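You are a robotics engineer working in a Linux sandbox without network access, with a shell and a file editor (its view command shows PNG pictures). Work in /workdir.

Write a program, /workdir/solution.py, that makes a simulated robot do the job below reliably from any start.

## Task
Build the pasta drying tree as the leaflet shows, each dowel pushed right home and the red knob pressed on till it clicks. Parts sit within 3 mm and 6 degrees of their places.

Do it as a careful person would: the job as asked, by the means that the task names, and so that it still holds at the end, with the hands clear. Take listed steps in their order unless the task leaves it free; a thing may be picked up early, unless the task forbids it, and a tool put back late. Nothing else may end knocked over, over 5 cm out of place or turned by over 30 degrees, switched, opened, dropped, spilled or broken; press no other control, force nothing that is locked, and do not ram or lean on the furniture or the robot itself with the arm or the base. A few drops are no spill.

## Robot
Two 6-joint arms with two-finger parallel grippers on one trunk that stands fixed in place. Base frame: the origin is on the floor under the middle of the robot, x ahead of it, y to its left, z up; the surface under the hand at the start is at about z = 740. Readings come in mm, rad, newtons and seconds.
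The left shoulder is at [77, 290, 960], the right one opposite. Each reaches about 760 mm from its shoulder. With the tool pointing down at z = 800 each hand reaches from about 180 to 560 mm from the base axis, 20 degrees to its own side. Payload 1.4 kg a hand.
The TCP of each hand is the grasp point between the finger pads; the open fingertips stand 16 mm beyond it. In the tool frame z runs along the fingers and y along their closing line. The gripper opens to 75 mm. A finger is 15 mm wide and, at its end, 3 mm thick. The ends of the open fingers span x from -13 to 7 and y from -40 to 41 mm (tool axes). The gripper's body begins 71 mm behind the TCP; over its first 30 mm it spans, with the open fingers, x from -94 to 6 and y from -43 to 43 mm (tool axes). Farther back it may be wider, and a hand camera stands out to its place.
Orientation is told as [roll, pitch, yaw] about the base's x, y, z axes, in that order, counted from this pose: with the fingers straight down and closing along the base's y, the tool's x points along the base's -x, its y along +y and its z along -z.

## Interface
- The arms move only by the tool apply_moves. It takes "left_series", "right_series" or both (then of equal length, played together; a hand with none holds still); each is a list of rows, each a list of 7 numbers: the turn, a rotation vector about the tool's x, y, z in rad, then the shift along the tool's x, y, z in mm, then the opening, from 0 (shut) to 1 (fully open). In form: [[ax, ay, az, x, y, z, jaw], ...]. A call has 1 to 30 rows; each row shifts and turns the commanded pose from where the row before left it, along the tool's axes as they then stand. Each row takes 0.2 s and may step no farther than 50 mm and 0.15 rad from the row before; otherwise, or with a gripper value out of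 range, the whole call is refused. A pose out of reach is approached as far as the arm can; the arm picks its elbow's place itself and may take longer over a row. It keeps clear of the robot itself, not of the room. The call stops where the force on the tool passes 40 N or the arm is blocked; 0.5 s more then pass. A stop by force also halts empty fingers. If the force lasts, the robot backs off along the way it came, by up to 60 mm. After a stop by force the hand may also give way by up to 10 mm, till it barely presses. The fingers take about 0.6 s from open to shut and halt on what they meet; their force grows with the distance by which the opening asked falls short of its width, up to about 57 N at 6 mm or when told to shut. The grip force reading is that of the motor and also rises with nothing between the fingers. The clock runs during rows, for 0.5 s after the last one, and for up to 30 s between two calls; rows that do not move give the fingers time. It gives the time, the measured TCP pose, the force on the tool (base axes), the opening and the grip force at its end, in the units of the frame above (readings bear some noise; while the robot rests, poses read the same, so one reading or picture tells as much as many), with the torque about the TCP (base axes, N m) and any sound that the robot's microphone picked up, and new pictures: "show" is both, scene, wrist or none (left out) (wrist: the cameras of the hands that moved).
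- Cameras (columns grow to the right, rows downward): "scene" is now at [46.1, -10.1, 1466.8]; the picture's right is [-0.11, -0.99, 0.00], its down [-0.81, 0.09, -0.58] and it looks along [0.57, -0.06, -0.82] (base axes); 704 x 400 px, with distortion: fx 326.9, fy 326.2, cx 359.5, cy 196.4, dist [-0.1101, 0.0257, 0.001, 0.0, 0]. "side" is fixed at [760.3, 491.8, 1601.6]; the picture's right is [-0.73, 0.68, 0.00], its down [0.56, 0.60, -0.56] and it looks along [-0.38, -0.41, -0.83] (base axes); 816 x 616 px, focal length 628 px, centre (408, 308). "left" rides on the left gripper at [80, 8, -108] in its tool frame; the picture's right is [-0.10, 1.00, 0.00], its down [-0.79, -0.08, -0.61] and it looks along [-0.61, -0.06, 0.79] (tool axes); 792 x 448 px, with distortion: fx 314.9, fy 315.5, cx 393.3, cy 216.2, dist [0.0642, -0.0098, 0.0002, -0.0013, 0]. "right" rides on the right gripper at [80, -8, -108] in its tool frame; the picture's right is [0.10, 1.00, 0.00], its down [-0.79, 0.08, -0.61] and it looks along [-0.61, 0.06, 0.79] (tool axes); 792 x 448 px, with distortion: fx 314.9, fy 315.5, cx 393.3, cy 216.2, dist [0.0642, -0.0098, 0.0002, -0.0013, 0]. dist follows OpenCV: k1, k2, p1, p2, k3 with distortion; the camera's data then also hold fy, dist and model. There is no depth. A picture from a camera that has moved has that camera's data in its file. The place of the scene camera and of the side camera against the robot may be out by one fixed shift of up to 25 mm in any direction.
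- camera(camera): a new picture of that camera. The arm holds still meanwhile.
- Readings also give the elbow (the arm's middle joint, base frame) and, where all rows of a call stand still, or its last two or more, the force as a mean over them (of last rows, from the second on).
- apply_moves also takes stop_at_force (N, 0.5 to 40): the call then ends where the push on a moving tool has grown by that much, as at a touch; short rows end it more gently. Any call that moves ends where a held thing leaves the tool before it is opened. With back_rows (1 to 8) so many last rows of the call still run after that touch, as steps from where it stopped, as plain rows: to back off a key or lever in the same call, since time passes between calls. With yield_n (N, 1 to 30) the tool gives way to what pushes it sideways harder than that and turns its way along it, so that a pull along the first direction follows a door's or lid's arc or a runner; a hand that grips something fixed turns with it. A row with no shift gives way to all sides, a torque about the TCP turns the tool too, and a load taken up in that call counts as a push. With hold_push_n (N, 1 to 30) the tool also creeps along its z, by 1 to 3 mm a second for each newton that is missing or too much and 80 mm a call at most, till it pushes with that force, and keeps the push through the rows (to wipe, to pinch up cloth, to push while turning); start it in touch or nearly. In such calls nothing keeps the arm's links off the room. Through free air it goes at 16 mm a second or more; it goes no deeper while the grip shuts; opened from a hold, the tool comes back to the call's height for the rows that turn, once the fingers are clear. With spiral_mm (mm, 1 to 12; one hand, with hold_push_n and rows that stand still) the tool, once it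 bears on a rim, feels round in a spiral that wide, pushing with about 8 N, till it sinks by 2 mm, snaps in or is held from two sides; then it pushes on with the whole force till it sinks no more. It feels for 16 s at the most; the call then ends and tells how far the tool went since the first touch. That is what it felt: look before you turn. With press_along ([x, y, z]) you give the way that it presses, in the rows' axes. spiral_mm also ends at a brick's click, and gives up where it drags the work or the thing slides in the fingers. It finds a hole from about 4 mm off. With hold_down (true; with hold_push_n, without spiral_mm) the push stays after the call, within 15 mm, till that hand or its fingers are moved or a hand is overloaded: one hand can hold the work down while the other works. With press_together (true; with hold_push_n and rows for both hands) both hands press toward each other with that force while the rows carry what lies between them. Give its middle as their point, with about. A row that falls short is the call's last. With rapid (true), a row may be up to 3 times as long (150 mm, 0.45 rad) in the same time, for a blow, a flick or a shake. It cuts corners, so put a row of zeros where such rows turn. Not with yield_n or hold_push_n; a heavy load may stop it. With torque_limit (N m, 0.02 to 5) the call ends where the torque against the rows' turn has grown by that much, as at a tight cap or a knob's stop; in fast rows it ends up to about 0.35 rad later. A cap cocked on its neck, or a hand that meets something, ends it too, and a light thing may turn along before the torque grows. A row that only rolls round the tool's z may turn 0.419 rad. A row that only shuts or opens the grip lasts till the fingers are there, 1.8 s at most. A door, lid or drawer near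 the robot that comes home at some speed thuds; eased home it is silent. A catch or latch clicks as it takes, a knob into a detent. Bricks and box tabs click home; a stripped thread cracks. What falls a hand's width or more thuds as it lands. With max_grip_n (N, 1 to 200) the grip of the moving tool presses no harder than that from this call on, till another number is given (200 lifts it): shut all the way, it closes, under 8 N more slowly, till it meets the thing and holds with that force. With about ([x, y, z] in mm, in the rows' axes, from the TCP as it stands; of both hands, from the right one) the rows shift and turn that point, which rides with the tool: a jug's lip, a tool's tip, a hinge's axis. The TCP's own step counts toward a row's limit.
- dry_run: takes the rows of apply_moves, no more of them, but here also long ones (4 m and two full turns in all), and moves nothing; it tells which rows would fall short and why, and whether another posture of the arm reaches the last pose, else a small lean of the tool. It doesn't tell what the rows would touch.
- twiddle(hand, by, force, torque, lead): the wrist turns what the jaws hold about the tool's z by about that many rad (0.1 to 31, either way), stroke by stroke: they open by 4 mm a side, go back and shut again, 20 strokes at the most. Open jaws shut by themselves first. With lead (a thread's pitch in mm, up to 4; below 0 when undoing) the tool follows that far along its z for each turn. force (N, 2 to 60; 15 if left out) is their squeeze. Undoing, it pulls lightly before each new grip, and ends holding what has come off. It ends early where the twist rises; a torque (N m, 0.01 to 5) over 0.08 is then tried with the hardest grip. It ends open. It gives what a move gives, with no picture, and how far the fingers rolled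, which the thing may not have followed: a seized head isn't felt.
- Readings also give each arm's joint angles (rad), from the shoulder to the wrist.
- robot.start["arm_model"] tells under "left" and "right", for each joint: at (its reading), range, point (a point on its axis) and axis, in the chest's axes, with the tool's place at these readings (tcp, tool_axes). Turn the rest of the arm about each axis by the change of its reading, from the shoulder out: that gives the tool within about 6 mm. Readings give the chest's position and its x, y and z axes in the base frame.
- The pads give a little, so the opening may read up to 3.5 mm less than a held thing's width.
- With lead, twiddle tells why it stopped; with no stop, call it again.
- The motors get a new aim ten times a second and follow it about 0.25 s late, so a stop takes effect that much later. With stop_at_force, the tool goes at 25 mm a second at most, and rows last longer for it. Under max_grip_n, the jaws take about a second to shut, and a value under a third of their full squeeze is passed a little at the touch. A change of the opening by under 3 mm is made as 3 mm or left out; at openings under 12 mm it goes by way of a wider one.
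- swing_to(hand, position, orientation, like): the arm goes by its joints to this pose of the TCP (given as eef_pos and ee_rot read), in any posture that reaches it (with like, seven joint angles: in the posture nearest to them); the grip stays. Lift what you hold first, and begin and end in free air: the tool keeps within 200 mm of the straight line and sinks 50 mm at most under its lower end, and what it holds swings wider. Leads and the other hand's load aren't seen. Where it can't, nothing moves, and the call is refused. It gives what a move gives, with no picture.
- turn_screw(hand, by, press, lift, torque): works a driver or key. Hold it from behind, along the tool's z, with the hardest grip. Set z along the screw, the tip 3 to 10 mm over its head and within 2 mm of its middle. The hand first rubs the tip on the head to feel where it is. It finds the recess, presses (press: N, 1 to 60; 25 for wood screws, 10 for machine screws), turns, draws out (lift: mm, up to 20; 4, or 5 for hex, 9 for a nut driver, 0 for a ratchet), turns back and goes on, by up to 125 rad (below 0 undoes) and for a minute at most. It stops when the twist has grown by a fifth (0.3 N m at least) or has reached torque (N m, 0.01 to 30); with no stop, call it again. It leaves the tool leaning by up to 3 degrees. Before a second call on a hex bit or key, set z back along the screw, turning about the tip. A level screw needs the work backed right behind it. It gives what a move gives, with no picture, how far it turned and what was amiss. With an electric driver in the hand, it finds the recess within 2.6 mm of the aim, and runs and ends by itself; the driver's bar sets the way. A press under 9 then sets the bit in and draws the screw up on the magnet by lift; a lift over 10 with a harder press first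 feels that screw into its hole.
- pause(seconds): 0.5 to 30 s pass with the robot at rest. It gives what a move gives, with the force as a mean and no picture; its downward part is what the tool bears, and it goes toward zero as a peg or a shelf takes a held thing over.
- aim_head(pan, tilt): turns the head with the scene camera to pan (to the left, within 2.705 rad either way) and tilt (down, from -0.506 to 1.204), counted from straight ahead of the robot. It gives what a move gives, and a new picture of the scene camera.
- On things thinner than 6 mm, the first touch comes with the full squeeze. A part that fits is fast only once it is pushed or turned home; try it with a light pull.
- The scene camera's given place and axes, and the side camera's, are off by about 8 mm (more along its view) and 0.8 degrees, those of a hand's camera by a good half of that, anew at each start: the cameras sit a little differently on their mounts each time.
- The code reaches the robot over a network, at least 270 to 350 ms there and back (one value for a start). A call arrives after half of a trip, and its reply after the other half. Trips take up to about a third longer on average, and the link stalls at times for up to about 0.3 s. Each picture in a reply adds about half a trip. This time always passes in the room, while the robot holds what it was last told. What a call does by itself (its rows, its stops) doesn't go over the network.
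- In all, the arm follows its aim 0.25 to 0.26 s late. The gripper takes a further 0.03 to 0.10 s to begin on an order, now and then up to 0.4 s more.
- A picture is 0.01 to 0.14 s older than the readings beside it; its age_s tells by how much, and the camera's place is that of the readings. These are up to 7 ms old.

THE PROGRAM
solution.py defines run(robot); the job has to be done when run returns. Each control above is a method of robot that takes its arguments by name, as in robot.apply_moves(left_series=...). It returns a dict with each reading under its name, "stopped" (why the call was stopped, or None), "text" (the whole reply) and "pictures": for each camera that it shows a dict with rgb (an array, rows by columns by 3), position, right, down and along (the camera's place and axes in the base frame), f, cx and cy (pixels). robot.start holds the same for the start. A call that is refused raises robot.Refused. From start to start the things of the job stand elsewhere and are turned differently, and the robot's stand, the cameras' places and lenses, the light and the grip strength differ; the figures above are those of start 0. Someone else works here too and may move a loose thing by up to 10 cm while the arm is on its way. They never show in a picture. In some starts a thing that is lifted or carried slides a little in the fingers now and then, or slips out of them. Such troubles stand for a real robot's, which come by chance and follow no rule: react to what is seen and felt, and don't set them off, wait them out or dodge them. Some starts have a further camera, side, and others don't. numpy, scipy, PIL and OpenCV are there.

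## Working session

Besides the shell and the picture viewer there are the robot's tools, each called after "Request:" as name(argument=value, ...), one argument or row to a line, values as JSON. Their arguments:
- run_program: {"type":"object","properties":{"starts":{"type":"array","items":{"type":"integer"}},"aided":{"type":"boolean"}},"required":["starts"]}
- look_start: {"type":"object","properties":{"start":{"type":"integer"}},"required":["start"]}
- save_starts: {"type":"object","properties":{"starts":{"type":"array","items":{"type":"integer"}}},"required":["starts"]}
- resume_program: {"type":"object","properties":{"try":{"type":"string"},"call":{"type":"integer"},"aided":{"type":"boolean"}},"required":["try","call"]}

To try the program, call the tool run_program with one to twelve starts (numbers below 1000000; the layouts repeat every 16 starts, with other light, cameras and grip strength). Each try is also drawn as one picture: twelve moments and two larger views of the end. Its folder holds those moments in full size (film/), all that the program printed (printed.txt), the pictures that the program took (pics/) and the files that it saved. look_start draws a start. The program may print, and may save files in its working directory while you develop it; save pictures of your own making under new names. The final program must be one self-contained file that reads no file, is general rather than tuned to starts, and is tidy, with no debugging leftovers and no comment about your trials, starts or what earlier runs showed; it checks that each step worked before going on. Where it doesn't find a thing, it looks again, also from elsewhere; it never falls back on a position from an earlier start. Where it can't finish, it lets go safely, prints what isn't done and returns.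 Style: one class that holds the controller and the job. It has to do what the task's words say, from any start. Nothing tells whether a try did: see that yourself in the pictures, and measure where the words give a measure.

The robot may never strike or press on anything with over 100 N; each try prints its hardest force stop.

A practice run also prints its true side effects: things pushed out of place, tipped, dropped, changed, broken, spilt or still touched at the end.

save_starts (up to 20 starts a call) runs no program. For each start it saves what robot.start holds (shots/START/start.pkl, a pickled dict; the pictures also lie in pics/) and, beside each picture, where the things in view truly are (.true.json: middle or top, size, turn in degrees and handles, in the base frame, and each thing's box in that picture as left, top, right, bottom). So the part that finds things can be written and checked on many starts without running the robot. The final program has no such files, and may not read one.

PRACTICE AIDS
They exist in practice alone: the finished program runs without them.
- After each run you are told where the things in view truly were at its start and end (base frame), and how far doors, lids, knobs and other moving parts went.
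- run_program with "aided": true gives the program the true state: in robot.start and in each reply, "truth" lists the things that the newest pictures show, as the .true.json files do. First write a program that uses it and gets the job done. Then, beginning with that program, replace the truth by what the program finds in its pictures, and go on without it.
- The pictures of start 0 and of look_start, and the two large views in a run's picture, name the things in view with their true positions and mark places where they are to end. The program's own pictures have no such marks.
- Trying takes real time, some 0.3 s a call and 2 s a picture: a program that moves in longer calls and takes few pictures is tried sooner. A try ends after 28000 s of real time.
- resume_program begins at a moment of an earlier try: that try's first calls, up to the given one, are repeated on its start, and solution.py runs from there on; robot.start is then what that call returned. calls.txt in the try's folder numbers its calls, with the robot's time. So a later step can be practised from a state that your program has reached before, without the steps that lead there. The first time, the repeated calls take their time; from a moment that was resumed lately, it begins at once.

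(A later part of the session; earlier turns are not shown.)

```bash
cd /workdir/dev && cat src/40_pictures* src/50_filter*
```

```text
# ---------------------------------------------------------------------------------------------- pictures

def view_of(camera, picture):
    """A picture made ready for measuring. Its tone is high on wood and on the knob, and low on the table."""
    axes = Rotation.from_matrix(np.c_[picture['right'], picture['down'], picture['along']]).as_matrix()
    image = cv2.GaussianBlur(np.asarray(picture['rgb'], np.float32), (0, 0), 0.7)
    red, _, blue = np.moveaxis(np.log(image + 15), -1, 0)
    return Box(camera=camera, image=image, tone=red - blue + 0.5 * np.minimum(blue, 4.3),
               given=frame(picture['position'], axes), focal=np.array([picture['f'], picture.get('fy', picture['f'])]),
               centre=np.array([picture['cx'], picture['cy']]) - 0.5, dist=np.asarray(picture.get('dist', np.zeros(5)), float))


def project(view, points):
    """Pixels of points in the camera's frame."""
    depth = np.maximum(points[..., 2], 1e-3)
    x, y = points[..., 0] / depth, points[..., 1] / depth
    k1, k2, p1, p2, k3 = view.dist
    r2 = np.minimum(x * x + y * y, 2.5)
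    gain = 1 + r2 * (k1 + r2 * (k2 + r2 * k3))
    bent = (x * gain + 2 * p1 * x * y + p2 * (r2 + 2 * x * x), y * gain + p1 * (r2 + 2 * y * y) + 2 * p2 * x * y)
    return np.stack(bent, -1) * view.focal + view.centre


def in_picture(view, points, border=4):
    pixels = project(view, points)
    return (points[..., 2] > 45) & np.all((pixels > border) & (pixels < np.array(view.tone.shape[::-1]) - 1 - border), -1)


def sample(image, pixels, method=cv2.INTER_LINEAR):
    """Values of an image at a two-dimensional array of pixels."""
    pixels = np.clip(pixels, -5000, 5000).astype(np.float32)
    return cv2.remap(image, pixels[..., 0], pixels[..., 1], method, borderMode=cv2.BORDER_REPLICATE)


def hidden(points, eye, solids, margin):
    """Which points lie behind one of the solids, grown by margin, as seen from eye."""
    covered = np.zeros(len(points), bool)
    for planes in solids:
        start = planes[:, :3] @ eye + planes[:, 3] - margin
        slope = (points - eye) @ planes[:, :3].T
        cross = -start / np.where(np.abs(slope) < 1e-9, 1e-9, slope)
        covered |= np.where(slope < -1e-9, cross, 0).max(1) < np.where(slope < -1e-9, 1, cross).min(1).clip(None, 1)
    return covered


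def visible(view, points, blockers):
    """Which points of the camera's frame show. blockers: (solids, their pose in that frame, margin)."""
    shown = in_picture(view, points)
    for solids, pose, margin in blockers:
        if shown.any():
            back = inverse(pose)
            shown[shown] = ~hidden(carry(back, points[shown]), back[:3, 3], solids, margin)
    return shown


def outline(view, model, pose, blockers=()):
    """The numbers of a shape's edge samples that show, and which of them lie on its silhouette."""
    sight = inverse(pose)[:3, 3] - model.points
    first, second = np.sum(sight * model.first, 1) > 0, np.sum(sight * model.second, 1) > 0
    picks = np.flatnonzero(np.where(model.smooth, first ^ second, first | second))
    points = model.points[picks] + model.sunk[picks, None] * unit(sight[picks])
    picks = picks[visible(view, carry(pose, points), [(model.solids, pose, -0.05), *blockers])]
    return picks, (first ^ second)[picks]


def trace(view, model, pose, picks):
    """Where edge samples lie in the picture, their outward normals, and how they move with the shape's pose."""
    points = carry(pose, model.points[picks])
    pixels = project(view, points)
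    by_shift = np.stack([project(view, points + 0.01 * axis) - pixels for axis in (X, Y, Z)], -1) * 100
    along = unit(np.einsum('nij,nj->ni', by_shift, model.tangents[picks] @ pose[:3, :3].T))
    outward = np.einsum('nij,nj->ni', by_shift, (model.first[picks] + model.second[picks]) @ pose[:3, :3].T)
    normals = np.c_[-along[:, 1], along[:, 0]]
    normals *= np.where(np.sum(outward * normals, 1) < 0, -1, 1)[:, None]
    return Box(pixels=pixels, normals=normals, scale=view.focal[0] / points[:, 2],
               slopes=np.concatenate([by_shift, np.cross(points[:, None], by_shift)], -1))


def edges_near(view, line, reach):
    """For each sample the three strongest edges within reach.

    Gives their offsets along its normal and, from 0 to 1, how clear they are and how much like wood on their inner side.
    """
    steps = np.arange(-reach - 2, reach + 2.01, 0.5)
    across = line.pixels[:, None] + steps[:, None] * line.normals[:, None]
    along = (line.normals[:, ::-1] * (1, -1))[:, None]
    profile = sum(sample(view.image, across + side * along, cv2.INTER_CUBIC) for side in (-1.5, 0, 1.5)).clip(0) / 3
    slope = length(profile[:, 4:-2] - profile[:, 2:-4])
    before, middle, after = slope[:, :-2], slope[:, 1:-1], slope[:, 2:]
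    peaks = np.where((middle > before) & (middle >= after), middle, 0)
    places = steps[4:-4] + 0.25 * (before - after) / np.minimum(before - 2 * middle + after, -1e-6)
    warmth = np.log((profile[:, :-8, 0] + 5) / (profile[:, :-8, 2] + 5))
    peaks, places, warmth = (np.take_along_axis(values, np.argsort(-peaks, 1)[:, :3], 1) for values in (peaks, places, warmth))
    strength = peaks * np.clip(110 / (profile.mean((1, 2)) + 25), 0.9, 2.2)[:, None]
    trust = np.clip(strength / 14 - 0.15, 0, 1) * (0.7 + 0.3 * strength / (strength[:, :1] + 1e-6))
    return places, trust, np.clip(0.3 + 3.5 * warmth, 0.3, 1)


def contrast(tone, inner, outer):
    """From -1 to 1: how much more like wood the inner pixels are than the outer ones; 0 where the tone is blanked."""
    return np.nan_to_num(np.tanh((sample(tone, inner) - sample(tone, outer)) / 0.4))


def scan(view, eye, tone, thing, stances, spots):
    """Tries a thing in every stance on every spot; gives each spot's best pose and how well its silhouette fits."""
    back, model, scores = inverse(eye), thing.rough, []
    gap = min(7.0, thing.boxes[0][1].min() + 1.5)
    for stance in stances:
        points = carry(stance, model.points) + spots[:, None]
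        tangents, first, second = (v @ stance[:3, :3].T for v in (model.tangents, model.first, model.second))
        sight = eye[:3, 3] - points
        rim = (np.sum(sight * first, -1) > 0) ^ (np.sum(sight * second, -1) > 0)
        used = rim.any(0)
        outward = unit(np.cross(tangents[used], sight[:, used]))
        outward *= gap * np.sign(np.sum(outward * (first + second)[used], -1, keepdims=True))
        inner, outer = (project(view, carry(back, points[:, used] + side * outward)) for side in (-0.7, 1))
        scores.append(np.sum(contrast(tone, inner, outer) * rim[:, used], 1) / rim.sum(1))
    return frame(spots) @ stances[np.argmax(scores, 0)], np.max(scores, 0)


def largest_blob(mask, size):
    opened = cv2.morphologyEx(mask.astype(np.uint8), cv2.MORPH_OPEN, np.ones((size, size)))
    labels = cv2.connectedComponents(opened)[1]
    return labels == 1 + np.argmax(np.bincount(labels.ravel(), minlength=2)[1:])


def blank(view, eye, tone, thing, pose):
    """Blanks the part of a tone picture that a thing covers."""
    cover = np.zeros(tone.shape, np.uint8)
    for centre, half in thing.boxes:
        corners = carry(inverse(eye) @ pose @ centre, slab(-1, 1, -1, 1, -1, 1) * half)
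        cv2.fillConvexPoly(cover, cv2.convexHull(np.round(project(view, corners)).astype(np.int32)), 1)
    tone[cover > 0] = np.nan


def darkness(view, thing, pose, blockers=()):
    """How dark the picture is where a thing at this pose (in the camera's frame) has its holes, summed over them."""
    total = 0.0
    for pit in thing.pits:
        mouth = pose @ pit
        facing = -unit(mouth[:3, 3]) @ mouth[:3, 2]
        points = carry(mouth, np.array([(0, 0, 0.2), (16, 0, 0.2), (-16, 0, 0.2)]))
        if facing > 0.2 and visible(view, points[:1], blockers)[0]:
            hole, *beside = np.log(sample(view.image, project(view, points)[None])[0, :, 0] + 10)
            total += np.clip(np.mean(beside) - hole, 0, 1.5) - 0.25
    return total


# ---------------------------------------------------------------------------------------------- the job

ARM_ERROR = np.diag((np.array([1.5, 1.5, 1.5, 2.0, 2.0, 3.0]) * DEGREE) ** 2)
ARM_PLAY = spread(1.8, 0.45)
READING_NOISE = spread(0.4, 0.1)
BEST_SITE = np.array([400.0, -60.0])
HEIGHTS = {'plain': BAR_HEIGHT, 'drilled': BAR_HEIGHT + PLAIN_HEIGHT, 'knob': BAR_HEIGHT + PLAIN_HEIGHT + DRILLED_HEIGHT}
SITE_RADIUS = 165.0                # round the post, the table has to be free for the base to turn
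KEEP_OFF = {'plain': 175.0, 'drilled': 175.0, 'knob': 270.0}   # nearer to the site, a part is in the way or out of reach
PUSH_HEADING = 103 * DEGREE        # where a hole points while its dowel is pushed in
LIGHT_PUSH, STRONGEST_PUSH = 4.5, 33.0   # N
LONGEST_LEAD = 0.43                # rad; a joint that lags farther behind its aim counts as blocked
FOUND = 0.42                       # the least support with which a thing counts as seen
TRIES = 6
LOOKOUTS = (('right', (480, -330, 870)), ('left', (480, 330, 870)), ('right', (480, -60, 870)), ('left', (480, 60, 870)))
PUSHER, HOLDER = 'left', 'right'


class Job:
    """Sees, plans and moves. A step that fails raises RuntimeError and is tried again after a fresh look."""

    def __init__(self, robot):
        self.robot = robot
        self.values, self.parents, self.slots, self.covariance = {}, {}, {}, np.zeros((0, 0))
        self.joints, self.gap, self.force, self.bracket = {}, {}, {}, {}
        self.lost, self.unchecked, self.table, self.site = set(KINDS), set(), None, None
        self.taken, self.seats, self.placed, self.bad_holds, self.snapped = {}, {}, {}, [], False
        self.put('stand', None, frame(), spread(15, 0))
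        self.put('neck', 'stand', frame(), spread(0, 0))
        self.put('scene', 'neck', frame(), spread((6, 6, 10), 0.7))
        for hand in HANDS:
            self.put(f'{hand} arm', None, np.zeros(6), ARM_ERROR)
            self.put(f'{hand} hand', f'{hand} arm', frame(), ARM_PLAY)
        self.read(robot.start)
        for hand in HANDS:
            given = view_of(hand, robot.start['pictures'][hand]).given
            self.bracket[hand] = inverse(arm_at(hand, self.joints[hand]).tool) @ given
            self.put(hand, f'{hand} hand', self.bracket[hand], spread(4, 0.35))
        self.aim = dict(self.joints)
        self.trim = {hand: np.zeros(6) for hand in HANDS}
        self.jaw = dict.fromkeys(HANDS, FULL_GAP)

    # ------------------------------------------------------------------------------------------ the filter
    # Every camera, hand and thing is a node whose value is its pose on its parent; an arm's value is the
    # error of its joint readings. The covariance covers small changes of all the values.

    def put(self, name, parent, value, doubt):
        """Sets a node anew, forgetting what was known of it."""
        if name not in self.slots:
            self.slots[name] = slice(len(self.covariance), len(self.covariance) + 6)
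            self.covariance = np.pad(self.covariance, (0, 6))
        slot = self.slots[name]
        self.covariance[slot], self.covariance[:, slot] = 0, 0
        self.covariance[slot, slot] = doubt
        self.values[name], self.parents[name] = value, parent

    def loosen(self, name, doubt):
        self.covariance[self.slots[name], self.slots[name]] += doubt

    def locate(self, name):
        """A node's pose in the base frame, and how that moves with the values."""
        if name is None:
            return frame(), np.zeros((6, len(self.covariance)))
        pose, slopes = self.locate(self.parents[name])
        if name.endswith(' arm'):
            hand = name.split()[0]
            arm = arm_at(hand, self.joints[hand] + self.values[name])
            slopes[:, self.slots[name]] = np.c_[np.cross(arm.points, arm.axes), arm.axes].T
            return arm.tool, slopes
        pose = pose @ self.values[name]
        slopes[:, self.slots[name]] = adjoint(pose)
        return pose, slopes

    def pose(self, name):
        return self.locate(name)[0]

    def lineage(self, name):
        return [] if name is None else [name, *self.lineage(self.parents[name])]

    def things(self):
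        return [name for name in KINDS if name in self.values and not self.lost.intersection(self.lineage(name))]

    def parts(self):
        return [name for name in self.things() if KINDS[name].tracked]

    def riders(self, name):
        """The things that ride on a hand or on a thing, that thing included."""
        return [other for other in self.things() if name in self.lineage(other)]

    def hang(self, name, parent):
        """Makes a node ride on another parent from now on."""
        (pose, slopes), (base, base_slopes) = self.locate(name), self.locate(parent)
        change = np.eye(len(self.covariance))
        change[self.slots[name]] = adjoint(inverse(pose)) @ (slopes - base_slopes)
        self.covariance = change @ self.covariance @ change.T
        self.values[name], self.parents[name] = twist(twist_of(inverse(base) @ pose)), parent

    def uproot(self, name, parent):
        """Hangs one of several joined parts on another parent, and the rest of them on that part."""
        chain = [node for node in self.lineage(name) if node in KINDS]
        for node, below in zip(chain, [parent] + chain):
            self.hang(node, below)

    def relabel(self, name, twin):
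        """Takes a symmetric thing to lie turned by one of its twins."""
        change = np.eye(len(self.covariance))
        change[self.slots[name], self.slots[name]] = adjoint(inverse(twin))
        self.covariance = change @ self.covariance @ change.T
        self.values[name] = self.values[name] @ twin

    def stepped(self, values, step):
        return {name: value + step[self.slots[name]] if value.ndim == 1 else value @ twist(step[self.slots[name]])
                for name, value in values.items()}

    def pin(self, name, base, place, shifts, degrees):
        """Tells the filter that a node lies at place on base, within these doubts along the node's own axes."""
        (pose, slopes), (base_pose, base_slopes) = self.locate(name), self.locate(base)
        slopes = adjoint(inverse(pose)) @ (slopes - base_slopes)
        gain = self.covariance @ slopes.T @ np.linalg.inv(slopes @ self.covariance @ slopes.T + spread(shifts, degrees))
        self.values = self.stepped(self.values, gain @ twist_of(inverse(pose) @ base_pose @ place))
        self.covariance = self.covariance - gain @ slopes @ self.covariance

    def read(self, reply):
        for hand in HANDS:
            axes = Rotation.from_euler('xyz', reply[f'{hand}_ee_rot']).as_matrix()
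            self.note_posture(hand, frame(reply[f'{hand}_eef_pos'], axes) @ hand_down())
            self.gap[hand], self.force[hand] = reply[f'{hand}_finger_gap'], np.array(reply[f'{hand}_wrist_force'])

    def note_posture(self, hand, tool):
        """Takes a reading of the tool's pose; the farther the arm has gone, the less is known of its play."""
        joints = joints_at(hand, tool)
        way = length(joints - self.joints.get(hand, joints))
        self.joints[hand] = joints
        if way > 1e-3:
            name, kept = f'{hand} hand', np.exp(-way / 0.8)
            self.values[name] = twist(kept * twist_of(self.values[name]))
            self.covariance[self.slots[name]] *= kept
            self.covariance[:, self.slots[name]] *= kept
            self.loosen(name, (1 - kept ** 2) * ARM_PLAY + READING_NOISE * min(1.0, way / 0.01))

    # ------------------------------------------------------------------------------------------ seeing

    def photo(self, camera):
        view = view_of(camera, self.robot.camera(camera=camera)['pictures'][camera])
        if camera == 'scene':
            self.values['neck'] = view.given
        return view

    def blockers(self, camera, eye=None):
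        """All that may stand in a camera's way, by name: solids, their pose in the camera's frame, and a margin."""
        back = inverse(self.pose(camera) if eye is None else eye)
        found = {name: (KINDS[name].fine.solids, back @ self.pose(name), 0.8) for name in self.things()}
        for hand in HANDS:
            if hand == camera:
                found[f'{hand} hand'] = (gripper_solids(self.gap[hand])[2:], inverse(self.values[hand]), 1.0)
            else:
                found[f'{hand} hand'] = (gripper_solids(self.gap[hand]), back @ self.pose(f'{hand} hand'), 3.0)
                for k, link in enumerate(arm_at(hand, self.joints[hand]).links[1:4]):
                    found[f'{hand} link {k}'] = (LINK_SOLIDS[k], back @ link, 0.0)
        return found

    def lay(self, sights, root, anew):
        """Lays each sight's edges into its picture; anew also works out which show. Seams between parts have no say."""
        blockers = {camera: self.blockers(camera) for camera in {s.view.camera for s in sights}} if anew else None
        for sight in sights:
            (eye, eye_slopes), (pose, slopes) = self.locate(sight.view.camera), self.locate(sight.name)
            pose = inverse(eye) @ pose
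            if anew:
                others = {name: blocker for name, blocker in blockers[sight.view.camera].items() if name != sight.name}
                sight.picks, sight.rim = outline(sight.view, sight.model, pose, others.values())
                sight.say = np.where(sight.rim, 1, 0.1)
                for solids, place, _ in [others[name] for name in BARS + POSTS if name in others and sight.name in KINDS]:
                    seam = within(solids, carry(inverse(place) @ pose, sight.model.points[sight.picks]), 4.0)
                    sight.rim[seam], sight.say[seam] = False, 0
            sight.line = trace(sight.view, sight.model, pose, sight.picks)
            sight.modes = adjoint(inverse(eye)) @ (slopes - eye_slopes) @ root
        return [sight for sight in sights if len(sight.picks)]

    def hunt(self, sights):
        """A coarse search along the filter's main doubts for the step that best lays the silhouettes on wood."""
        stride = max(1, sum(sight.rim.sum() for sight in sights) // 200)
        rims = [(s, np.flatnonzero(s.rim)[::stride]) for s in sights if s.rim.any()]
        moves = [s.line.slopes[picks].reshape(-1, 6) @ s.modes for s, picks in rims]
        if not moves:
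            return 0.0
        _, sizes, modes = np.linalg.svd(np.vstack(moves) / np.sqrt(sum(map(len, moves)) / 2), full_matrices=False)
        modes = modes[sizes > 1.0][:8].T
        if not modes.size:
            return 0.0
        random, mean, root = np.random.default_rng(0), np.zeros(modes.shape[1]), 1.3 * np.eye(modes.shape[1])
        for gap, count in ((5, 5000), (4, 2000), (3, 1000), (2.5, 800), (2, 600), (1.5, 600)):
            tries = mean + random.standard_normal((count, len(mean))) @ root.T
            scores = -0.3 * np.sum(tries ** 2, 1)
            for (sight, picks), move in zip(rims, moves):
                pixels = sight.line.pixels[picks] + (tries @ (move @ modes).T).reshape(count, -1, 2)
                reach = gap * sight.line.normals[picks] * (0.5 if sight.view.camera == 'scene' else 1)
                scores += contrast(sight.view.tone, pixels - reach, pixels + reach).sum(1)
            best, weights = tries[np.argsort(-scores)[:30]], np.linspace(1, 0.1, 30) ** 2
            mean = np.average(best, 0, weights)
            root = np.linalg.cholesky(1.5 * np.atleast_2d(np.cov(best.T, aweights=weights)) + 0.03 * root @ root.T)
        return modes @ best[:5].mean(0)

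    def settle(self, sights, prior, root, total, widths):
        """Draws the edges home from a first guess, trusting ever narrower bands of pixels round them."""
        for number, width in enumerate(widths):
            self.values = self.stepped(prior, root @ total)
            shown = self.lay(sights, root, number == 0)
            for sight in shown:
                sight.width = max(0.5, width * (0.6 if sight.view.camera == 'scene' else 1))
                sight.offsets, sight.clear, wooden = edges_near(sight.view, sight.line, max(5, round(2 * sight.width)))
                sight.trust = sight.clear * (wooden if sight.name in KINDS else 1)
                sight.slopes = np.einsum('nij,ni->nj', sight.line.slopes, sight.line.normals)
                sight.density = np.clip(np.r_[length(np.diff(sight.line.pixels, axis=0)), 3] / 3, 0.2, 1)
            step = np.zeros(len(total))
            for _ in range(3):
                information, pull, score = np.eye(len(total)), -total, 0.0
                for sight in shown:
                    weights, offsets = self.match(sight, sight.slopes @ (sight.modes @ step))
                    information = information + sight.modes.T @ (sight.slopes.T * weights @ sight.slopes) @ sight.modes
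                    pull = pull + sight.modes.T @ (sight.slopes.T @ (weights * offsets))
                    score += weights.sum()
                step = np.linalg.solve(information, pull)
            total = total + step
        return Box(total=total, information=information, score=score - 0.5 * total @ total)

    def fit(self, sights):
        """Updates the filter with the edges of these sights, and notes on each which of them were found."""
        sizes, axes = np.linalg.eigh(self.covariance)
        root = axes[:, sizes > 1e-12] * np.sqrt(sizes[sizes > 1e-12])
        prior, still = self.values, np.zeros(root.shape[1])
        guesses = [still, still + self.hunt(self.lay(sights, root, True))]
        best = max((self.settle(sights, prior, root, guess, (4, 3, 2, 1.4, 1)) for guess in guesses), key=lambda fit: fit.score)
        best = self.settle(sights, prior, root, best.total, (1, 0.7, 0.5, 0.5))
        self.values = self.stepped(prior, root @ best.total)
        self.covariance = root @ np.linalg.solve(best.information, root.T)

    @staticmethod
    def match(sight, expected):
        """Picks for each sample the edge that agrees best with the offset expected; gives weights and offsets."""
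        sight.errors = np.abs(sight.offsets - expected[:, None])
        agreement = sight.trust / (1 + (sight.errors / (1.5 * sight.width)) ** 2) ** 2
        best = (np.arange(len(expected)), np.argmax(agreement, 1))
        return agreement[best] * sight.density / max(1.0, sight.width) ** 2, sight.offsets[best]

    @staticmethod
    def merit(sights):
        """How closely the fitted silhouettes lie on edges of wood, from 0 to 1; every picture has about the same say."""
        found, count = 1.5, 2.5
        for sight in [sight for sight in sights if len(sight.picks)]:
            weights = sight.density * sight.rim * min(1, 25 / (sight.density @ sight.rim + 1))
            found, count = found + weights @ (sight.trust / (1 + (sight.errors / 2) ** 4)).max(1), count + weights.sum()
        return found / count

    def support(self, name, sights):
        """The share of a thing's edges that was found, for that way of moving it in which the share is least."""
        middle, found, expected, count = self.pose(name) @ frame(KINDS[name].middle), 0, 0, 25
        for sight in sights:
            slopes = sight.slopes @ adjoint(inverse(self.pose(sight.view.camera)) @ middle) / sight.line.scale[:, None]
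            weights = sight.density * sight.say
            hits = np.any((sight.errors < np.clip(2.5 * sight.line.scale, 2, 5)[:, None]) & (sight.clear > 0.15), 1)
            found, expected = found + slopes.T * (weights * hits) @ slopes, expected + slopes.T * weights @ slopes
            count += weights.sum()
        slight = 0.02 * count * np.diag([1, 1, 1, 1600, 1600, 1600])
        return np.linalg.eigvals(np.linalg.solve(expected + slight, found + slight)).real.min()

    def sights(self, views, names):
        return [Box(view=view, name=name, model=KINDS[name].fine) for view in views for name in names
                if in_picture(view, carry(inverse(self.pose(view.camera)) @ self.pose(name), KINDS[name].balls[:, :3]), -40).any()]

    def judge(self, sights):
        """The support of each thing of which enough shows in these fitted sights."""
        shown = {name: [sight for sight in sights if sight.name == name and len(sight.picks)] for name in KINDS}
        return {name: self.support(name, own) for name, own in shown.items() if sum(sight.density.sum() for sight in own) > 8}

    def see(self, views, names=None):
        """Fits the things to the pictures, leaving out those that are not where they were. Gives their support."""
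        sights = self.sights(views, self.parts() if names is None else names)
        before, seen = (self.values, self.covariance), {}
        while sights:
            for in_own_hand in (True, False):
                group = [sight for sight in sights if (sight.name in self.riders(f'{sight.view.camera} hand')) == in_own_hand]
                if group:
                    self.fit(group)
            seen.update(self.judge(sights))
            if all(seen.get(sight.name, 1) > FOUND for sight in sights):
                break
            self.values, self.covariance = before
            sights = [sight for sight in sights if seen.get(sight.name, 0) > FOUND]
        return seen

    def find_mount(self, hand, views):
        """Finds where a hand's camera sits, from the edges of the open fingers."""
        model, mount = finger_marks(self.gap[hand]), self.bracket[hand]
        moves = np.column_stack(mesh(*[np.arange(-12, 12.1, 1.5)] * 3))
        scores = np.zeros(len(moves))
        for view in views:
            normals, image = trace(view, model, inverse(mount), slice(None)).normals, np.log(view.image + 15)
            for batch in np.array_split(np.arange(len(moves)), 10):
                pixels = project(view, carry(inverse(mount), model.points - moves[batch, None]))
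                profile = np.array([sample(image, pixels + step * normals) for step in range(-3, 4)])
                scores[batch] += np.minimum(length(profile[2:] - profile[:-2]).max(0), 0.25).mean(1)
        self.put(hand, f'{hand} hand', frame(moves[np.argmax(scores)]) @ mount, spread(1.5, 0.35))
        self.fit([Box(view=view, name=f'{hand} hand', model=model) for view in views])
        self.loosen(hand, spread(0.3, 0.1))

    def find_turn(self, name, views):
        """Finds how a standing post is turned, from its tenon or its holes."""
        thing, angles = KINDS[name], np.arange(0, 360 if len(KINDS[name].pits) else 180, 4) * DEGREE
        scores = np.zeros(len(angles))
        for view in views:
            blockers = [blocker for other, blocker in self.blockers(view.camera).items() if other != name]
            for k, pose in enumerate(inverse(self.pose(view.camera)) @ self.pose(name) @ spin(Z, angles)):
                picks, _ = outline(view, thing.fine, pose, blockers)
                if len(picks):
                    offsets, trust, _ = edges_near(view, trace(view, thing.fine, pose, picks), 2)
                    scores[k] += np.mean((trust / (1 + offsets ** 2)).max(1)) + 0.1 * darkness(view, thing, pose, blockers)
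        self.values[name] = self.values[name] @ spin(Z, angles[np.argmax(scores)])
        self.loosen(name, spread(0, (0, 0, 3)))
```

```bash
cd /workdir/dev && cat src/55_survey* src/60_motion*
```

```text
    # ------------------------------------------------------------------------------------------ finding things

    def find_table(self, view):
        """Finds the table top by its colour, and the leaflet as the large grey patch that stands on it."""
        x, y = np.meshgrid(np.arange(100, 1100, 10.0), np.arange(-900, 900, 10.0), indexing='ij')
        cells = np.stack([x, y, np.full(x.shape, TABLE)], -1)
        points = carry(inverse(self.pose('scene')), cells)
        colour = np.log(sample(cv2.blur(view.image, (3, 3)), project(view, points)) + 5)
        hue = colour - colour.mean(-1, keepdims=True)
        usual = np.median(hue[(x > 300) & (x < 600) & (y > -400) & (y < 200)], 0)
        alike = length(hue - usual) < max(0.08, 0.55 * length(usual))
        self.table = ConvexHull(cells[largest_blob(alike & in_picture(view, points), 3)][:, :2]).equations
        patch = cells[largest_blob(~alike & (hue[..., 0] - hue[..., 2] < 0.35) & (self.inside_table(cells) > 0) & (x > 400), 3)]
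        if len(patch) > 60:
            angles = np.arange(-45, 46, 2) * DEGREE
            depths = patch[:, :2] @ np.array([np.cos(angles), np.sin(angles)])
            fronts = depths < np.percentile(depths, 2, axis=0) + 15
            best = np.argmax(fronts.sum(0))
            self.spot('leaflet', frame(patch[fronts[:, best]].mean(0)) @ spin(Z, angles[best]) @ shift(x=-10), view)

    def inside_table(self, points):
        """How far points lie inside the table's edge."""
        return -(points[..., :2] @ self.table[:, :2].T + self.table[:, 2]).max(-1)

    def search(self, view, tone, thing, stances):
        """Tries a thing all over the table in each of the stances: gives poses and scores, the best first."""
        eye, leaflet = self.pose(view.camera), [blocker for name, blocker in self.blockers(view.camera).items() if name == 'leaflet']
        x, y = np.meshgrid(np.arange(100, 1000, thing.pitch), np.arange(-850, 850, thing.pitch))
        cells = np.stack([x, y, np.full(x.shape, TABLE)], -1)
        found = [(np.zeros((0, 4, 4)), np.zeros(0))]
        for stance, turns in stances:
            middle = carry(stance, thing.middle)
            points = carry(inverse(eye), cells + middle[2] * Z)
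            pixels = project(view, points)
            red, green, blue = np.moveaxis(np.log(sample(cv2.blur(view.image, (3, 3)), pixels) + 5), -1, 0)
            likely = red - green > 0.55 if thing is KNOB else red - blue > 0.2
            shown = visible(view, points.reshape(-1, 3), leaflet).reshape(likely.shape)
            spots = cells[likely & shown & np.isfinite(sample(tone, pixels)) & (self.inside_table(cells) > -15)]
            turned = spin(Z, turns * DEGREE) @ shift(*-middle[:2]) @ stance
            found += [scan(view, eye, tone, thing, turned, spots[first:first + 500]) for first in range(0, len(spots), 500)]
        poses, scores = (np.concatenate(part) for part in zip(*found))
        order = np.argsort(-scores)
        return poses[order], scores[order]

    def spot(self, name, pose, view, flat=True):
        """Enters a thing at a pose that was measured in a picture, so that it shares that camera's error."""
        thing, eye = KINDS[name], self.pose(view.camera)
        upright = np.abs(pose[2, :3]) > 0.7
        doubt = spread(8, np.where(upright, 12 if name in POSTS else 3, 20))
        ray = unit(carry(inverse(pose), eye[:3, 3]) - thing.middle)
        doubt[:3, :3] += np.outer(ray, ray) * 300 ** 2
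        self.put(name, view.camera, inverse(eye) @ pose, doubt)
        self.hang(name, None)
        self.pin(name, None, self.pose(name), np.where(upright, 0.2 if flat else 12, 1e3), np.where(upright, 1e3, 0.1 if flat else 6))
        self.lost.discard(name)
        self.unchecked.add(name)

    def jog(self, name, shift_doubt, turn_doubt):
        """Allows for a thing's having slid on the table."""
        upright = np.abs(self.pose(name)[2, :3]) > 0.7
        self.loosen(name, spread(shift_doubt * ~upright, turn_doubt * upright))

    def refit(self, name, views):
        """Looks for a held part that may have slid between the pads, from several first guesses. Gives its support."""
        sights, values, covariance, fits = self.sights(views, [name]), self.values, self.covariance, []
        if not sights:
            return 1.0
        lengthwise = spread(np.where(KINDS[name].boxes[0][1] > 40, 6, 0.3), 0.3)
        turns = [0] if name == 'knob' else np.arange(-18, 19, 6) * DEGREE
        for turn, slack in [(0, 0)] + [(turn, 1) for turn in turns]:
            self.values, self.covariance = {**values, name: spin(Y, turn) @ values[name]}, covariance.copy()
            turned = adjoint(inverse(self.values[name]))
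            for doubt in (turned @ spread((6, 0.5, 6), (1, 4, 1)) @ turned.T, lengthwise) if slack else [0]:
                self.loosen(name, doubt)
                self.fit(sights)
            fits.append((self.merit(sights) - 0.07 * slack, self.judge(sights).get(name, 1), self.values, self.covariance))
            if fits[0][0] > 0.78:
                break
        _, support, *best = max(fits, key=lambda fit: fit[0])
        self.values, self.covariance = best if support > FOUND else (values, covariance)
        return support

    def rattle(self):
        """Allows for the joined parts' having moved within the play of their joints."""
        for name, join in self.placed.items():
            self.loosen(name if self.parents[name] == join.base else join.base, join.wobble ** 2 * spread(0.8, (0.5, 0.5, 1.2)))
            self.pin(name, join.base, self.seats[name], 0.35, (0.9, 0.9, 3.0))

    def loose(self):
        return [name for name in self.parts() if self.parents[name] is None]

    def missing(self):
        return [name for name in self.lost if KINDS[name].tracked]

    def on_seat(self, name):
        """Whether a part was last known on its seat, but not yet found to be home."""
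        return name in self.seats and name not in self.placed and self.parents[name] in KINDS

    def unexplained(self, view):
        """A picture's tone, blanked where it shows parts that are accounted for."""
        tone = view.tone.copy()
        for name in KINDS:
            if name in self.parts() or self.on_seat(name) and self.parents[name] in self.parts():
                blank(view, self.pose(view.camera), tone, KINDS[name], self.pose(name))
        return tone

    def pick_out(self, view):
        """Looks in one picture for all the parts that are lost."""
        eye, tone, found = self.pose(view.camera), self.unexplained(view), {}
        for name in ('foot', 'cross', 'drilled', 'plain', 'knob'):
            if name in self.lost and not (name != 'foot' and 'foot' in self.lost and self.parents.get('cross') == 'foot'):
                poses, scores = self.search(view, tone, KINDS[name], STANCES[name])
                if len(scores) and scores[0] > (0.35 if name in self.parents.values() else 0.5):
                    found[name] = poses[0]
                    blank(view, eye, tone, KINDS[name], poses[0])
        if 'foot' in found and 'cross' in found:
            bars = (found['foot'] @ spin(Z, np.pi / 2), found['cross'])
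            nearby = shift(*mesh((-4, 0, 4), (-8, -4, 0, 4, 8)))
            holes = [max(darkness(view, CROSS, pose) for pose in inverse(eye) @ bar @ nearby) for bar in bars]
            if holes[0] > holes[1]:
                found['cross'], found['foot'] = bars[0], bars[1] @ spin(Z, np.pi / 2)
        elif 'foot' in found and self.parents.get('cross') == 'foot':
            turn = heading(found['foot'][:3, 0]) - heading(self.pose('foot')[:3, 0])
            found['foot'] = found['foot'] @ spin(Z, wrapped(turn, np.pi / 2) - turn)
        for name, pose in found.items():
            self.spot(name, pose, view)
        if 'foot' not in self.lost:
            found.update(self.pick_out_dowels(view, self.unexplained(view)))
        for name in found:
            self.doubt(self.see([view], [name]), [name])
            self.jog(name, 1.5, 0.5)
        if 'rack' in self.lost and not self.lost.intersection(DOWELS):
            middles = np.array([carry(self.pose(name), DOWEL.middle) for name in DOWELS])
            self.spot('rack', shift(*middles.mean(0)[:2], TABLE) @ spin(Z, heading(self.pose(DOWELS[0])[:3, 2])), view)

    def pick_out_dowels(self, view, tone):
        """Enters the lost dowels that a picture shows, on their rest or wherever they have fallen."""
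        missing, found = [name for name in DOWELS if name in self.lost], {}
        if not missing:
            return found
        poses, scores = self.search(view, tone, DOWEL, ON_RACK)
        poses = poses[scores > 0.45]
        while missing and len(poses):
            name = missing.pop(0)
            found[name], middle, flat = poses[0], carry(poses[0], DOWEL.middle), True
            if 'rack' not in self.lost:
                on_rack = inverse(self.pose('rack')) @ poses[0]
                flat = abs(on_rack[0, 2]) > 0.99 and np.all(np.abs(carry(on_rack, DOWEL.middle)[:2]) < (40, 160))
            ray = middle - self.pose(view.camera)[:3, 3]
            self.spot(name, frame(ray * (0 if flat else (5 - RACK_HEIGHT) / ray[2])) @ poses[0], view, flat)
            apart = np.abs(carry(inverse(poses[0]), carry(poses, DOWEL.middle)) - DOWEL.middle)
            poses = poses[(apart[:, 1] > 25) | (apart[:, 2] > 150)]
        return found

    def doubt(self, seen, names):
        """Gives up those of the named things that were not where they should have shown."""
        self.lost.update(self.unseen(names, seen))

    # ------------------------------------------------------------------------------------------ room to move

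    def posture(self, hand, poses):
        """The joint readings at which the hand truly has these poses."""
        return joints_at(hand, poses @ inverse(self.values[f'{hand} hand'])) - self.values[f'{hand} arm']

    def layout(self, *but):
        """The poses of all things but the named ones and what rides on them."""
        return {name: self.pose(name) for name in self.things() if not set(but).intersection(self.lineage(name))}

    def cargo(self, name):
        """The balls that fill a thing and all that rides on it, in the frame of that thing or hand."""
        back = inverse(self.pose(name))
        return np.vstack([np.zeros((0, 4))] + [place_balls(back @ self.pose(other), KINDS[other].balls)
                                               for other in self.riders(name)])

    def body(self, hand, joints, gap, cargo):
        """The balls that fill an arm in these postures: those of the fingers and their load, and all the others."""
        arm = arm_at(hand, joints + self.values[f'{hand} arm'])
        tool = arm.tool @ self.values[f'{hand} hand']
        return (place_balls(tool, np.vstack([finger_balls(gap), cargo])),
                np.concatenate([place_balls(tool, HAND_BALLS), link_balls(arm)], -2))

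    def balls(self, hand):
        """The room that an arm claims from the other one."""
        ends, rest = self.body(hand, self.joints[hand], self.gap[hand], self.cargo(f'{hand} hand'))
        return np.vstack([ends, rest + (0, 0, 0, ARM_GUARD)])

    def room(self, hand, joints, gap, layout, cargo=np.zeros((0, 4)), touch=(), other=None):
        """How far an arm keeps from everything in each posture. The fingers may touch the things named in touch."""
        ends, rest = self.body(hand, joints, gap, cargo)
        whole = np.concatenate([ends, rest], -2)
        gaps = [(whole[..., 2] - whole[..., 3]).min(-1) - TABLE, gap_to_box(whole, *ROBOT_PLATE), gap_to_box(whole, *ROBOT_MAST)]
        gaps.append(gap_to_box(whole[..., :-sum(map(len, LINK_BALLS)), :], frame(SHOULDER[hand]), ARM_FOOT))
        for name, pose in layout.items():
            gaps += [gap_to_box(rest if name in touch else whole, pose @ centre, half) for centre, half in KINDS[name].boxes]
        if other is not None:
            gaps.append(gap_to_balls(whole, other))
        return np.where(leeway(joints) < 0, -50, np.min(gaps, 0))

    def route(self, hand, goal, margin=22.0):
        """Postures that lead from the present one to goal, clear of everything; none if no way is found."""
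        start = np.clip(self.joints[hand], JOINT_LOW + 1e-3, JOINT_HIGH - 1e-3)
        setting = dict(gap=max(self.gap[hand], self.jaw[hand]), layout=self.layout(f'{hand} hand'),
                       cargo=self.cargo(f'{hand} hand'), other=self.balls(OTHER[hand]))
        ends = np.array([start, goal])
        end_room = self.room(hand, ends, **setting)

        def travel(a, b):
            return length((a - b) * JOINT_LEVER)

        def clear(a, b):
            way = np.linspace(a, b, int(travel(a, b) / 12) + 2)
            needed = np.minimum(margin, (end_room - 1 + 0.08 * travel(way[:, None], ends)).min(1))
            return np.all(self.room(hand, way, **setting) >= needed)

        if clear(start, goal):
            return [goal]
        random = np.random.default_rng(1)
        vias = start + random.uniform(-0.1, 1.1, (900, 1)) * (goal - start) + random.normal(0, 0.35, (900, 6)) * random.uniform(0.3, 1.5, (900, 1))
        vias = vias[self.room(hand, vias, **setting) > margin + 5]
        vias = vias[np.argsort(travel(vias, start) + travel(vias, goal))[:150]]
        out, back = [], []
        for via in vias:
            leaves, arrives = clear(start, via), clear(via, goal)
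            if leaves and arrives:
                return [via, goal]
            out += [via] * bool(leaves)
            back += [via] * bool(arrives)
        pairs = sorted(((a, b) for a in out for b in back), key=lambda p: travel(start, p[0]) + travel(*p) + travel(p[1], goal))
        for a, b in pairs[:200]:
            if clear(a, b):
                return [a, b, goal]
        return self.route(hand, goal, margin / 2) if margin > 10 else []

    # ------------------------------------------------------------------------------------------ moving

    def send(self, ways):
        """Leads the hands' aims through these postures, a row each, and lets them come to rest."""
        count = max(map(len, ways.values())) + 1
        ways = {hand: np.vstack([self.aim[hand], way, np.repeat(way[-1:], count - len(way), 0)]) for hand, way in ways.items()}
        for first in range(0, count, 30):
            parts, series = {hand: way[first:first + 31] for hand, way in ways.items()}, {}
            for hand, part in parts.items():
                tools = arm_at(hand, part).tool
                steps = [twist_of(step).tolist() for step in inverse(tools[:-1]) @ tools[1:]]
                series[f'{hand}_series'] = [[*step[3:], *step[:3], self.jaw[hand] / FULL_GAP] for step in steps]
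            reply = self.robot.apply_moves(**series)
            self.read(reply)
            self.snapped |= bool(re.search('heard:.*(snap|click)', reply['text']))
            short = re.search(r'out of reach.*?row (\d+)', reply['text'])
            for hand, part in parts.items():
                row = int(short[1]) if short else len(part) + 1
                self.aim[hand] = self.joints[hand] if reply['stopped'] else part[min(row, len(part)) - 1:row + 1].mean(0)
            if reply['stopped'] or short:
                raise RuntimeError(reply['stopped'] or 'the robot cut a move short')

    def paced(self, hand, way, stride):
        """Picks rows from a dense way: easing in and out, and stride mm long at the most."""
        way = np.vstack([self.aim[hand], way])
        tools = arm_at(hand, way).tool
        steps = inverse(tools[:-1]) @ tools[1:]
        turns = Rotation.from_matrix(steps[:, :3, :3]).magnitude()
        along = np.r_[0, np.cumsum(np.maximum(length(steps[:, :3, 3]), 300 * turns) + 1e-6)]
        shares = np.linspace(0, 1, int(1.5 * along[-1] / stride) + 2)[1:]
        return np.column_stack([np.interp(along[-1] * shares ** 2 * (3 - 2 * shares), along, column) for column in way.T])

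    def aims(self, hand, way):
        """The aims under which the soft, rubbing joints follow a way of postures."""
        lead = np.clip((way - np.vstack([self.joints[hand], way[:-1]])) * len(way) / 1e-3, -1, 1)
        return way + self.trim[hand] + JOINT_FRICTION * lead

    def travel(self, hand, goal):
        """Goes to a posture, round whatever is in the way."""
        corners = [self.joints[hand], *self.route(hand, goal)]
        if len(corners) < 2:
            raise RuntimeError(f'the {hand} arm finds no free way')
        for start, end in zip(corners, corners[1:]):
            self.send({hand: self.paced(hand, self.aims(hand, np.linspace(start, end, 30)[1:]), 38)})

    def slide(self, hand, pose, stride=15.0):
        """Goes straight to a pose."""
        way = self.posture(hand, glide(self.pose(f'{hand} hand'), pose, np.linspace(0, 1, 13)[1:]))
        if leeway(way).min() < -0.04:
            raise RuntimeError(f'the {hand} arm does not reach')
        self.send({hand: self.paced(hand, self.aims(hand, way), stride)})

    def nudge(self, hand, pose, tolerance=0.7):
        """Goes straight to a pose in free air, and trims the aim until the readings agree."""
        goal = self.posture(hand, pose)
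        self.slide(hand, pose)
        for _ in range(3):
            miss = twist_of(inverse(arm_at(hand, goal).tool) @ arm_at(hand, self.joints[hand]).tool)
            if length(miss * (1, 1, 1, 120, 120, 120)) < tolerance:
                break
            self.trim[hand] = self.trim[hand] + 0.7 * np.clip(goal - self.joints[hand], -0.03, 0.03)
            self.send({hand: self.aims(hand, goal[None])})

    def advance(self, hand, way):
        """Shifts a hand's aim along a vector at an even pace, so that what the joints bear stays the same."""
        shares = np.linspace(0, 1, int(length(way) / 3) + 2)
        postures = self.posture(hand, frame(np.outer(shares, way)) @ self.pose(f'{hand} hand'))
        self.send({hand: self.aim[hand] + postures[1:] - postures[0]})

    def lead(self, hand, joints, point, force):
        """By how much the joints' aims must lead these postures for the hand to push with this force at this point."""
        arm = arm_at(hand, joints + self.values[f'{hand} arm'])
        return np.cross(arm.axes, point - arm.points) @ force / JOINT_STIFFNESS

    def lean(self, postures, point, forces):
        """Makes hands push from these postures with these forces; they get there in step, and bend a little."""
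        leads = {hand: self.lead(hand, joints, point, forces[hand]) for hand, joints in postures.items()}
        share = LONGEST_LEAD / max([LONGEST_LEAD] + [np.abs(lead).max() for lead in leads.values()])
        aims = {hand: joints + self.trim[hand] + share * leads[hand] for hand, joints in postures.items()}
        ways = {hand: length((aim - self.aim[hand]) * JOINT_LEVER) for hand, aim in aims.items()}
        for hand, way in ways.items():
            self.loosen(f'{hand} hand', spread(0.03 * way, 0.01 * way))
        if max(ways.values(), default=0) > 1:
            self.send({hand: np.linspace(self.aim[hand], aim, 3 + int(max(ways.values()) / 8))[1:] for hand, aim in aims.items()})

    def relax(self):
        """Lets the hands stop pushing where they are."""
        busy = [hand for hand in HANDS if hand in self.taken or np.abs(self.aim[hand] - self.joints[hand]).max() > 0.03]
        self.lean({hand: self.joints[hand] for hand in busy}, np.zeros(3), dict.fromkeys(busy, np.zeros(3)))

    def set_jaws(self, hand, gap):
        self.jaw[hand] = gap
        self.send({hand: self.aim[hand][None]})

    def park(self, hand):
        """Takes a hand out of the way, unless it holds something."""
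        goal = joints_at(hand, PARK[hand])
        if hand not in self.taken and length(goal - self.joints[hand]) > 0.1:
            self.travel(hand, goal)

    def withdraw(self, hand):
        """Draws an empty hand out of a tight place: back along its fingers, or else upward."""
        now = self.pose(f'{hand} hand')
        poses = np.array([now, now @ shift(z=-STAND_OFF), shift(z=STAND_OFF) @ now])
        room = self.room(hand, self.posture(hand, poses), self.gap[hand], self.layout(), other=self.balls(OTHER[hand]))
        if room[0] < 20 and room[1:].max() > room[0]:
            self.slide(hand, poses[1 if room[1] > room[0] else 2])

    def watch(self, hand, point, distance, pitch, through=(), drop=0.0):
        """Brings a hand's camera to where it has a free view of a point, and leaves the other arm room to sink by drop."""
        bearing = heading(point - SHOULDER[hand])
        yaws, pitches, ranges = mesh(np.arange(-75, 76, 15) * DEGREE, np.arange(0, 76, 12.5) * DEGREE, distance * np.array([1, 1.2, 1.5, 1.9]))
        sight = self.values[hand][:3, 3] + np.outer(ranges, (-np.sin(0.35), 0, np.cos(0.35)))
        poses = frame(point) @ hand_down(pitches, bearing + yaws) @ frame(-sight)
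        joints = self.posture(hand, poses)
        other = np.vstack([self.balls(OTHER[hand]) + (0, 0, -share * drop, 10) for share in (0, 1)])
        room = self.room(hand, joints, self.gap[hand], self.layout(f'{hand} hand'), other=other)
        costs = strain(joints) + 2 * (pitches - pitch) ** 2 + 2 * (ranges / distance - 1) + np.clip(35 - room, 0, None) / 15
        for k in [k for k in np.argsort(costs) if room[k] > 15][:60]:
            eye = poses[k] @ self.values[hand]
            before = carry(inverse(eye), point) * (1 - 32 / ranges[k])
            if any(hidden(carry(inverse(pose), before[None]), inverse(pose)[:3, 3], solids, 8)[0]
                   for name, (solids, pose, _) in self.blockers(hand, eye).items() if name not in (f'{hand} hand', *through)):
                continue
            if self.route(hand, joints[k]):
                self.travel(hand, joints[k])
                return True
        return False
```

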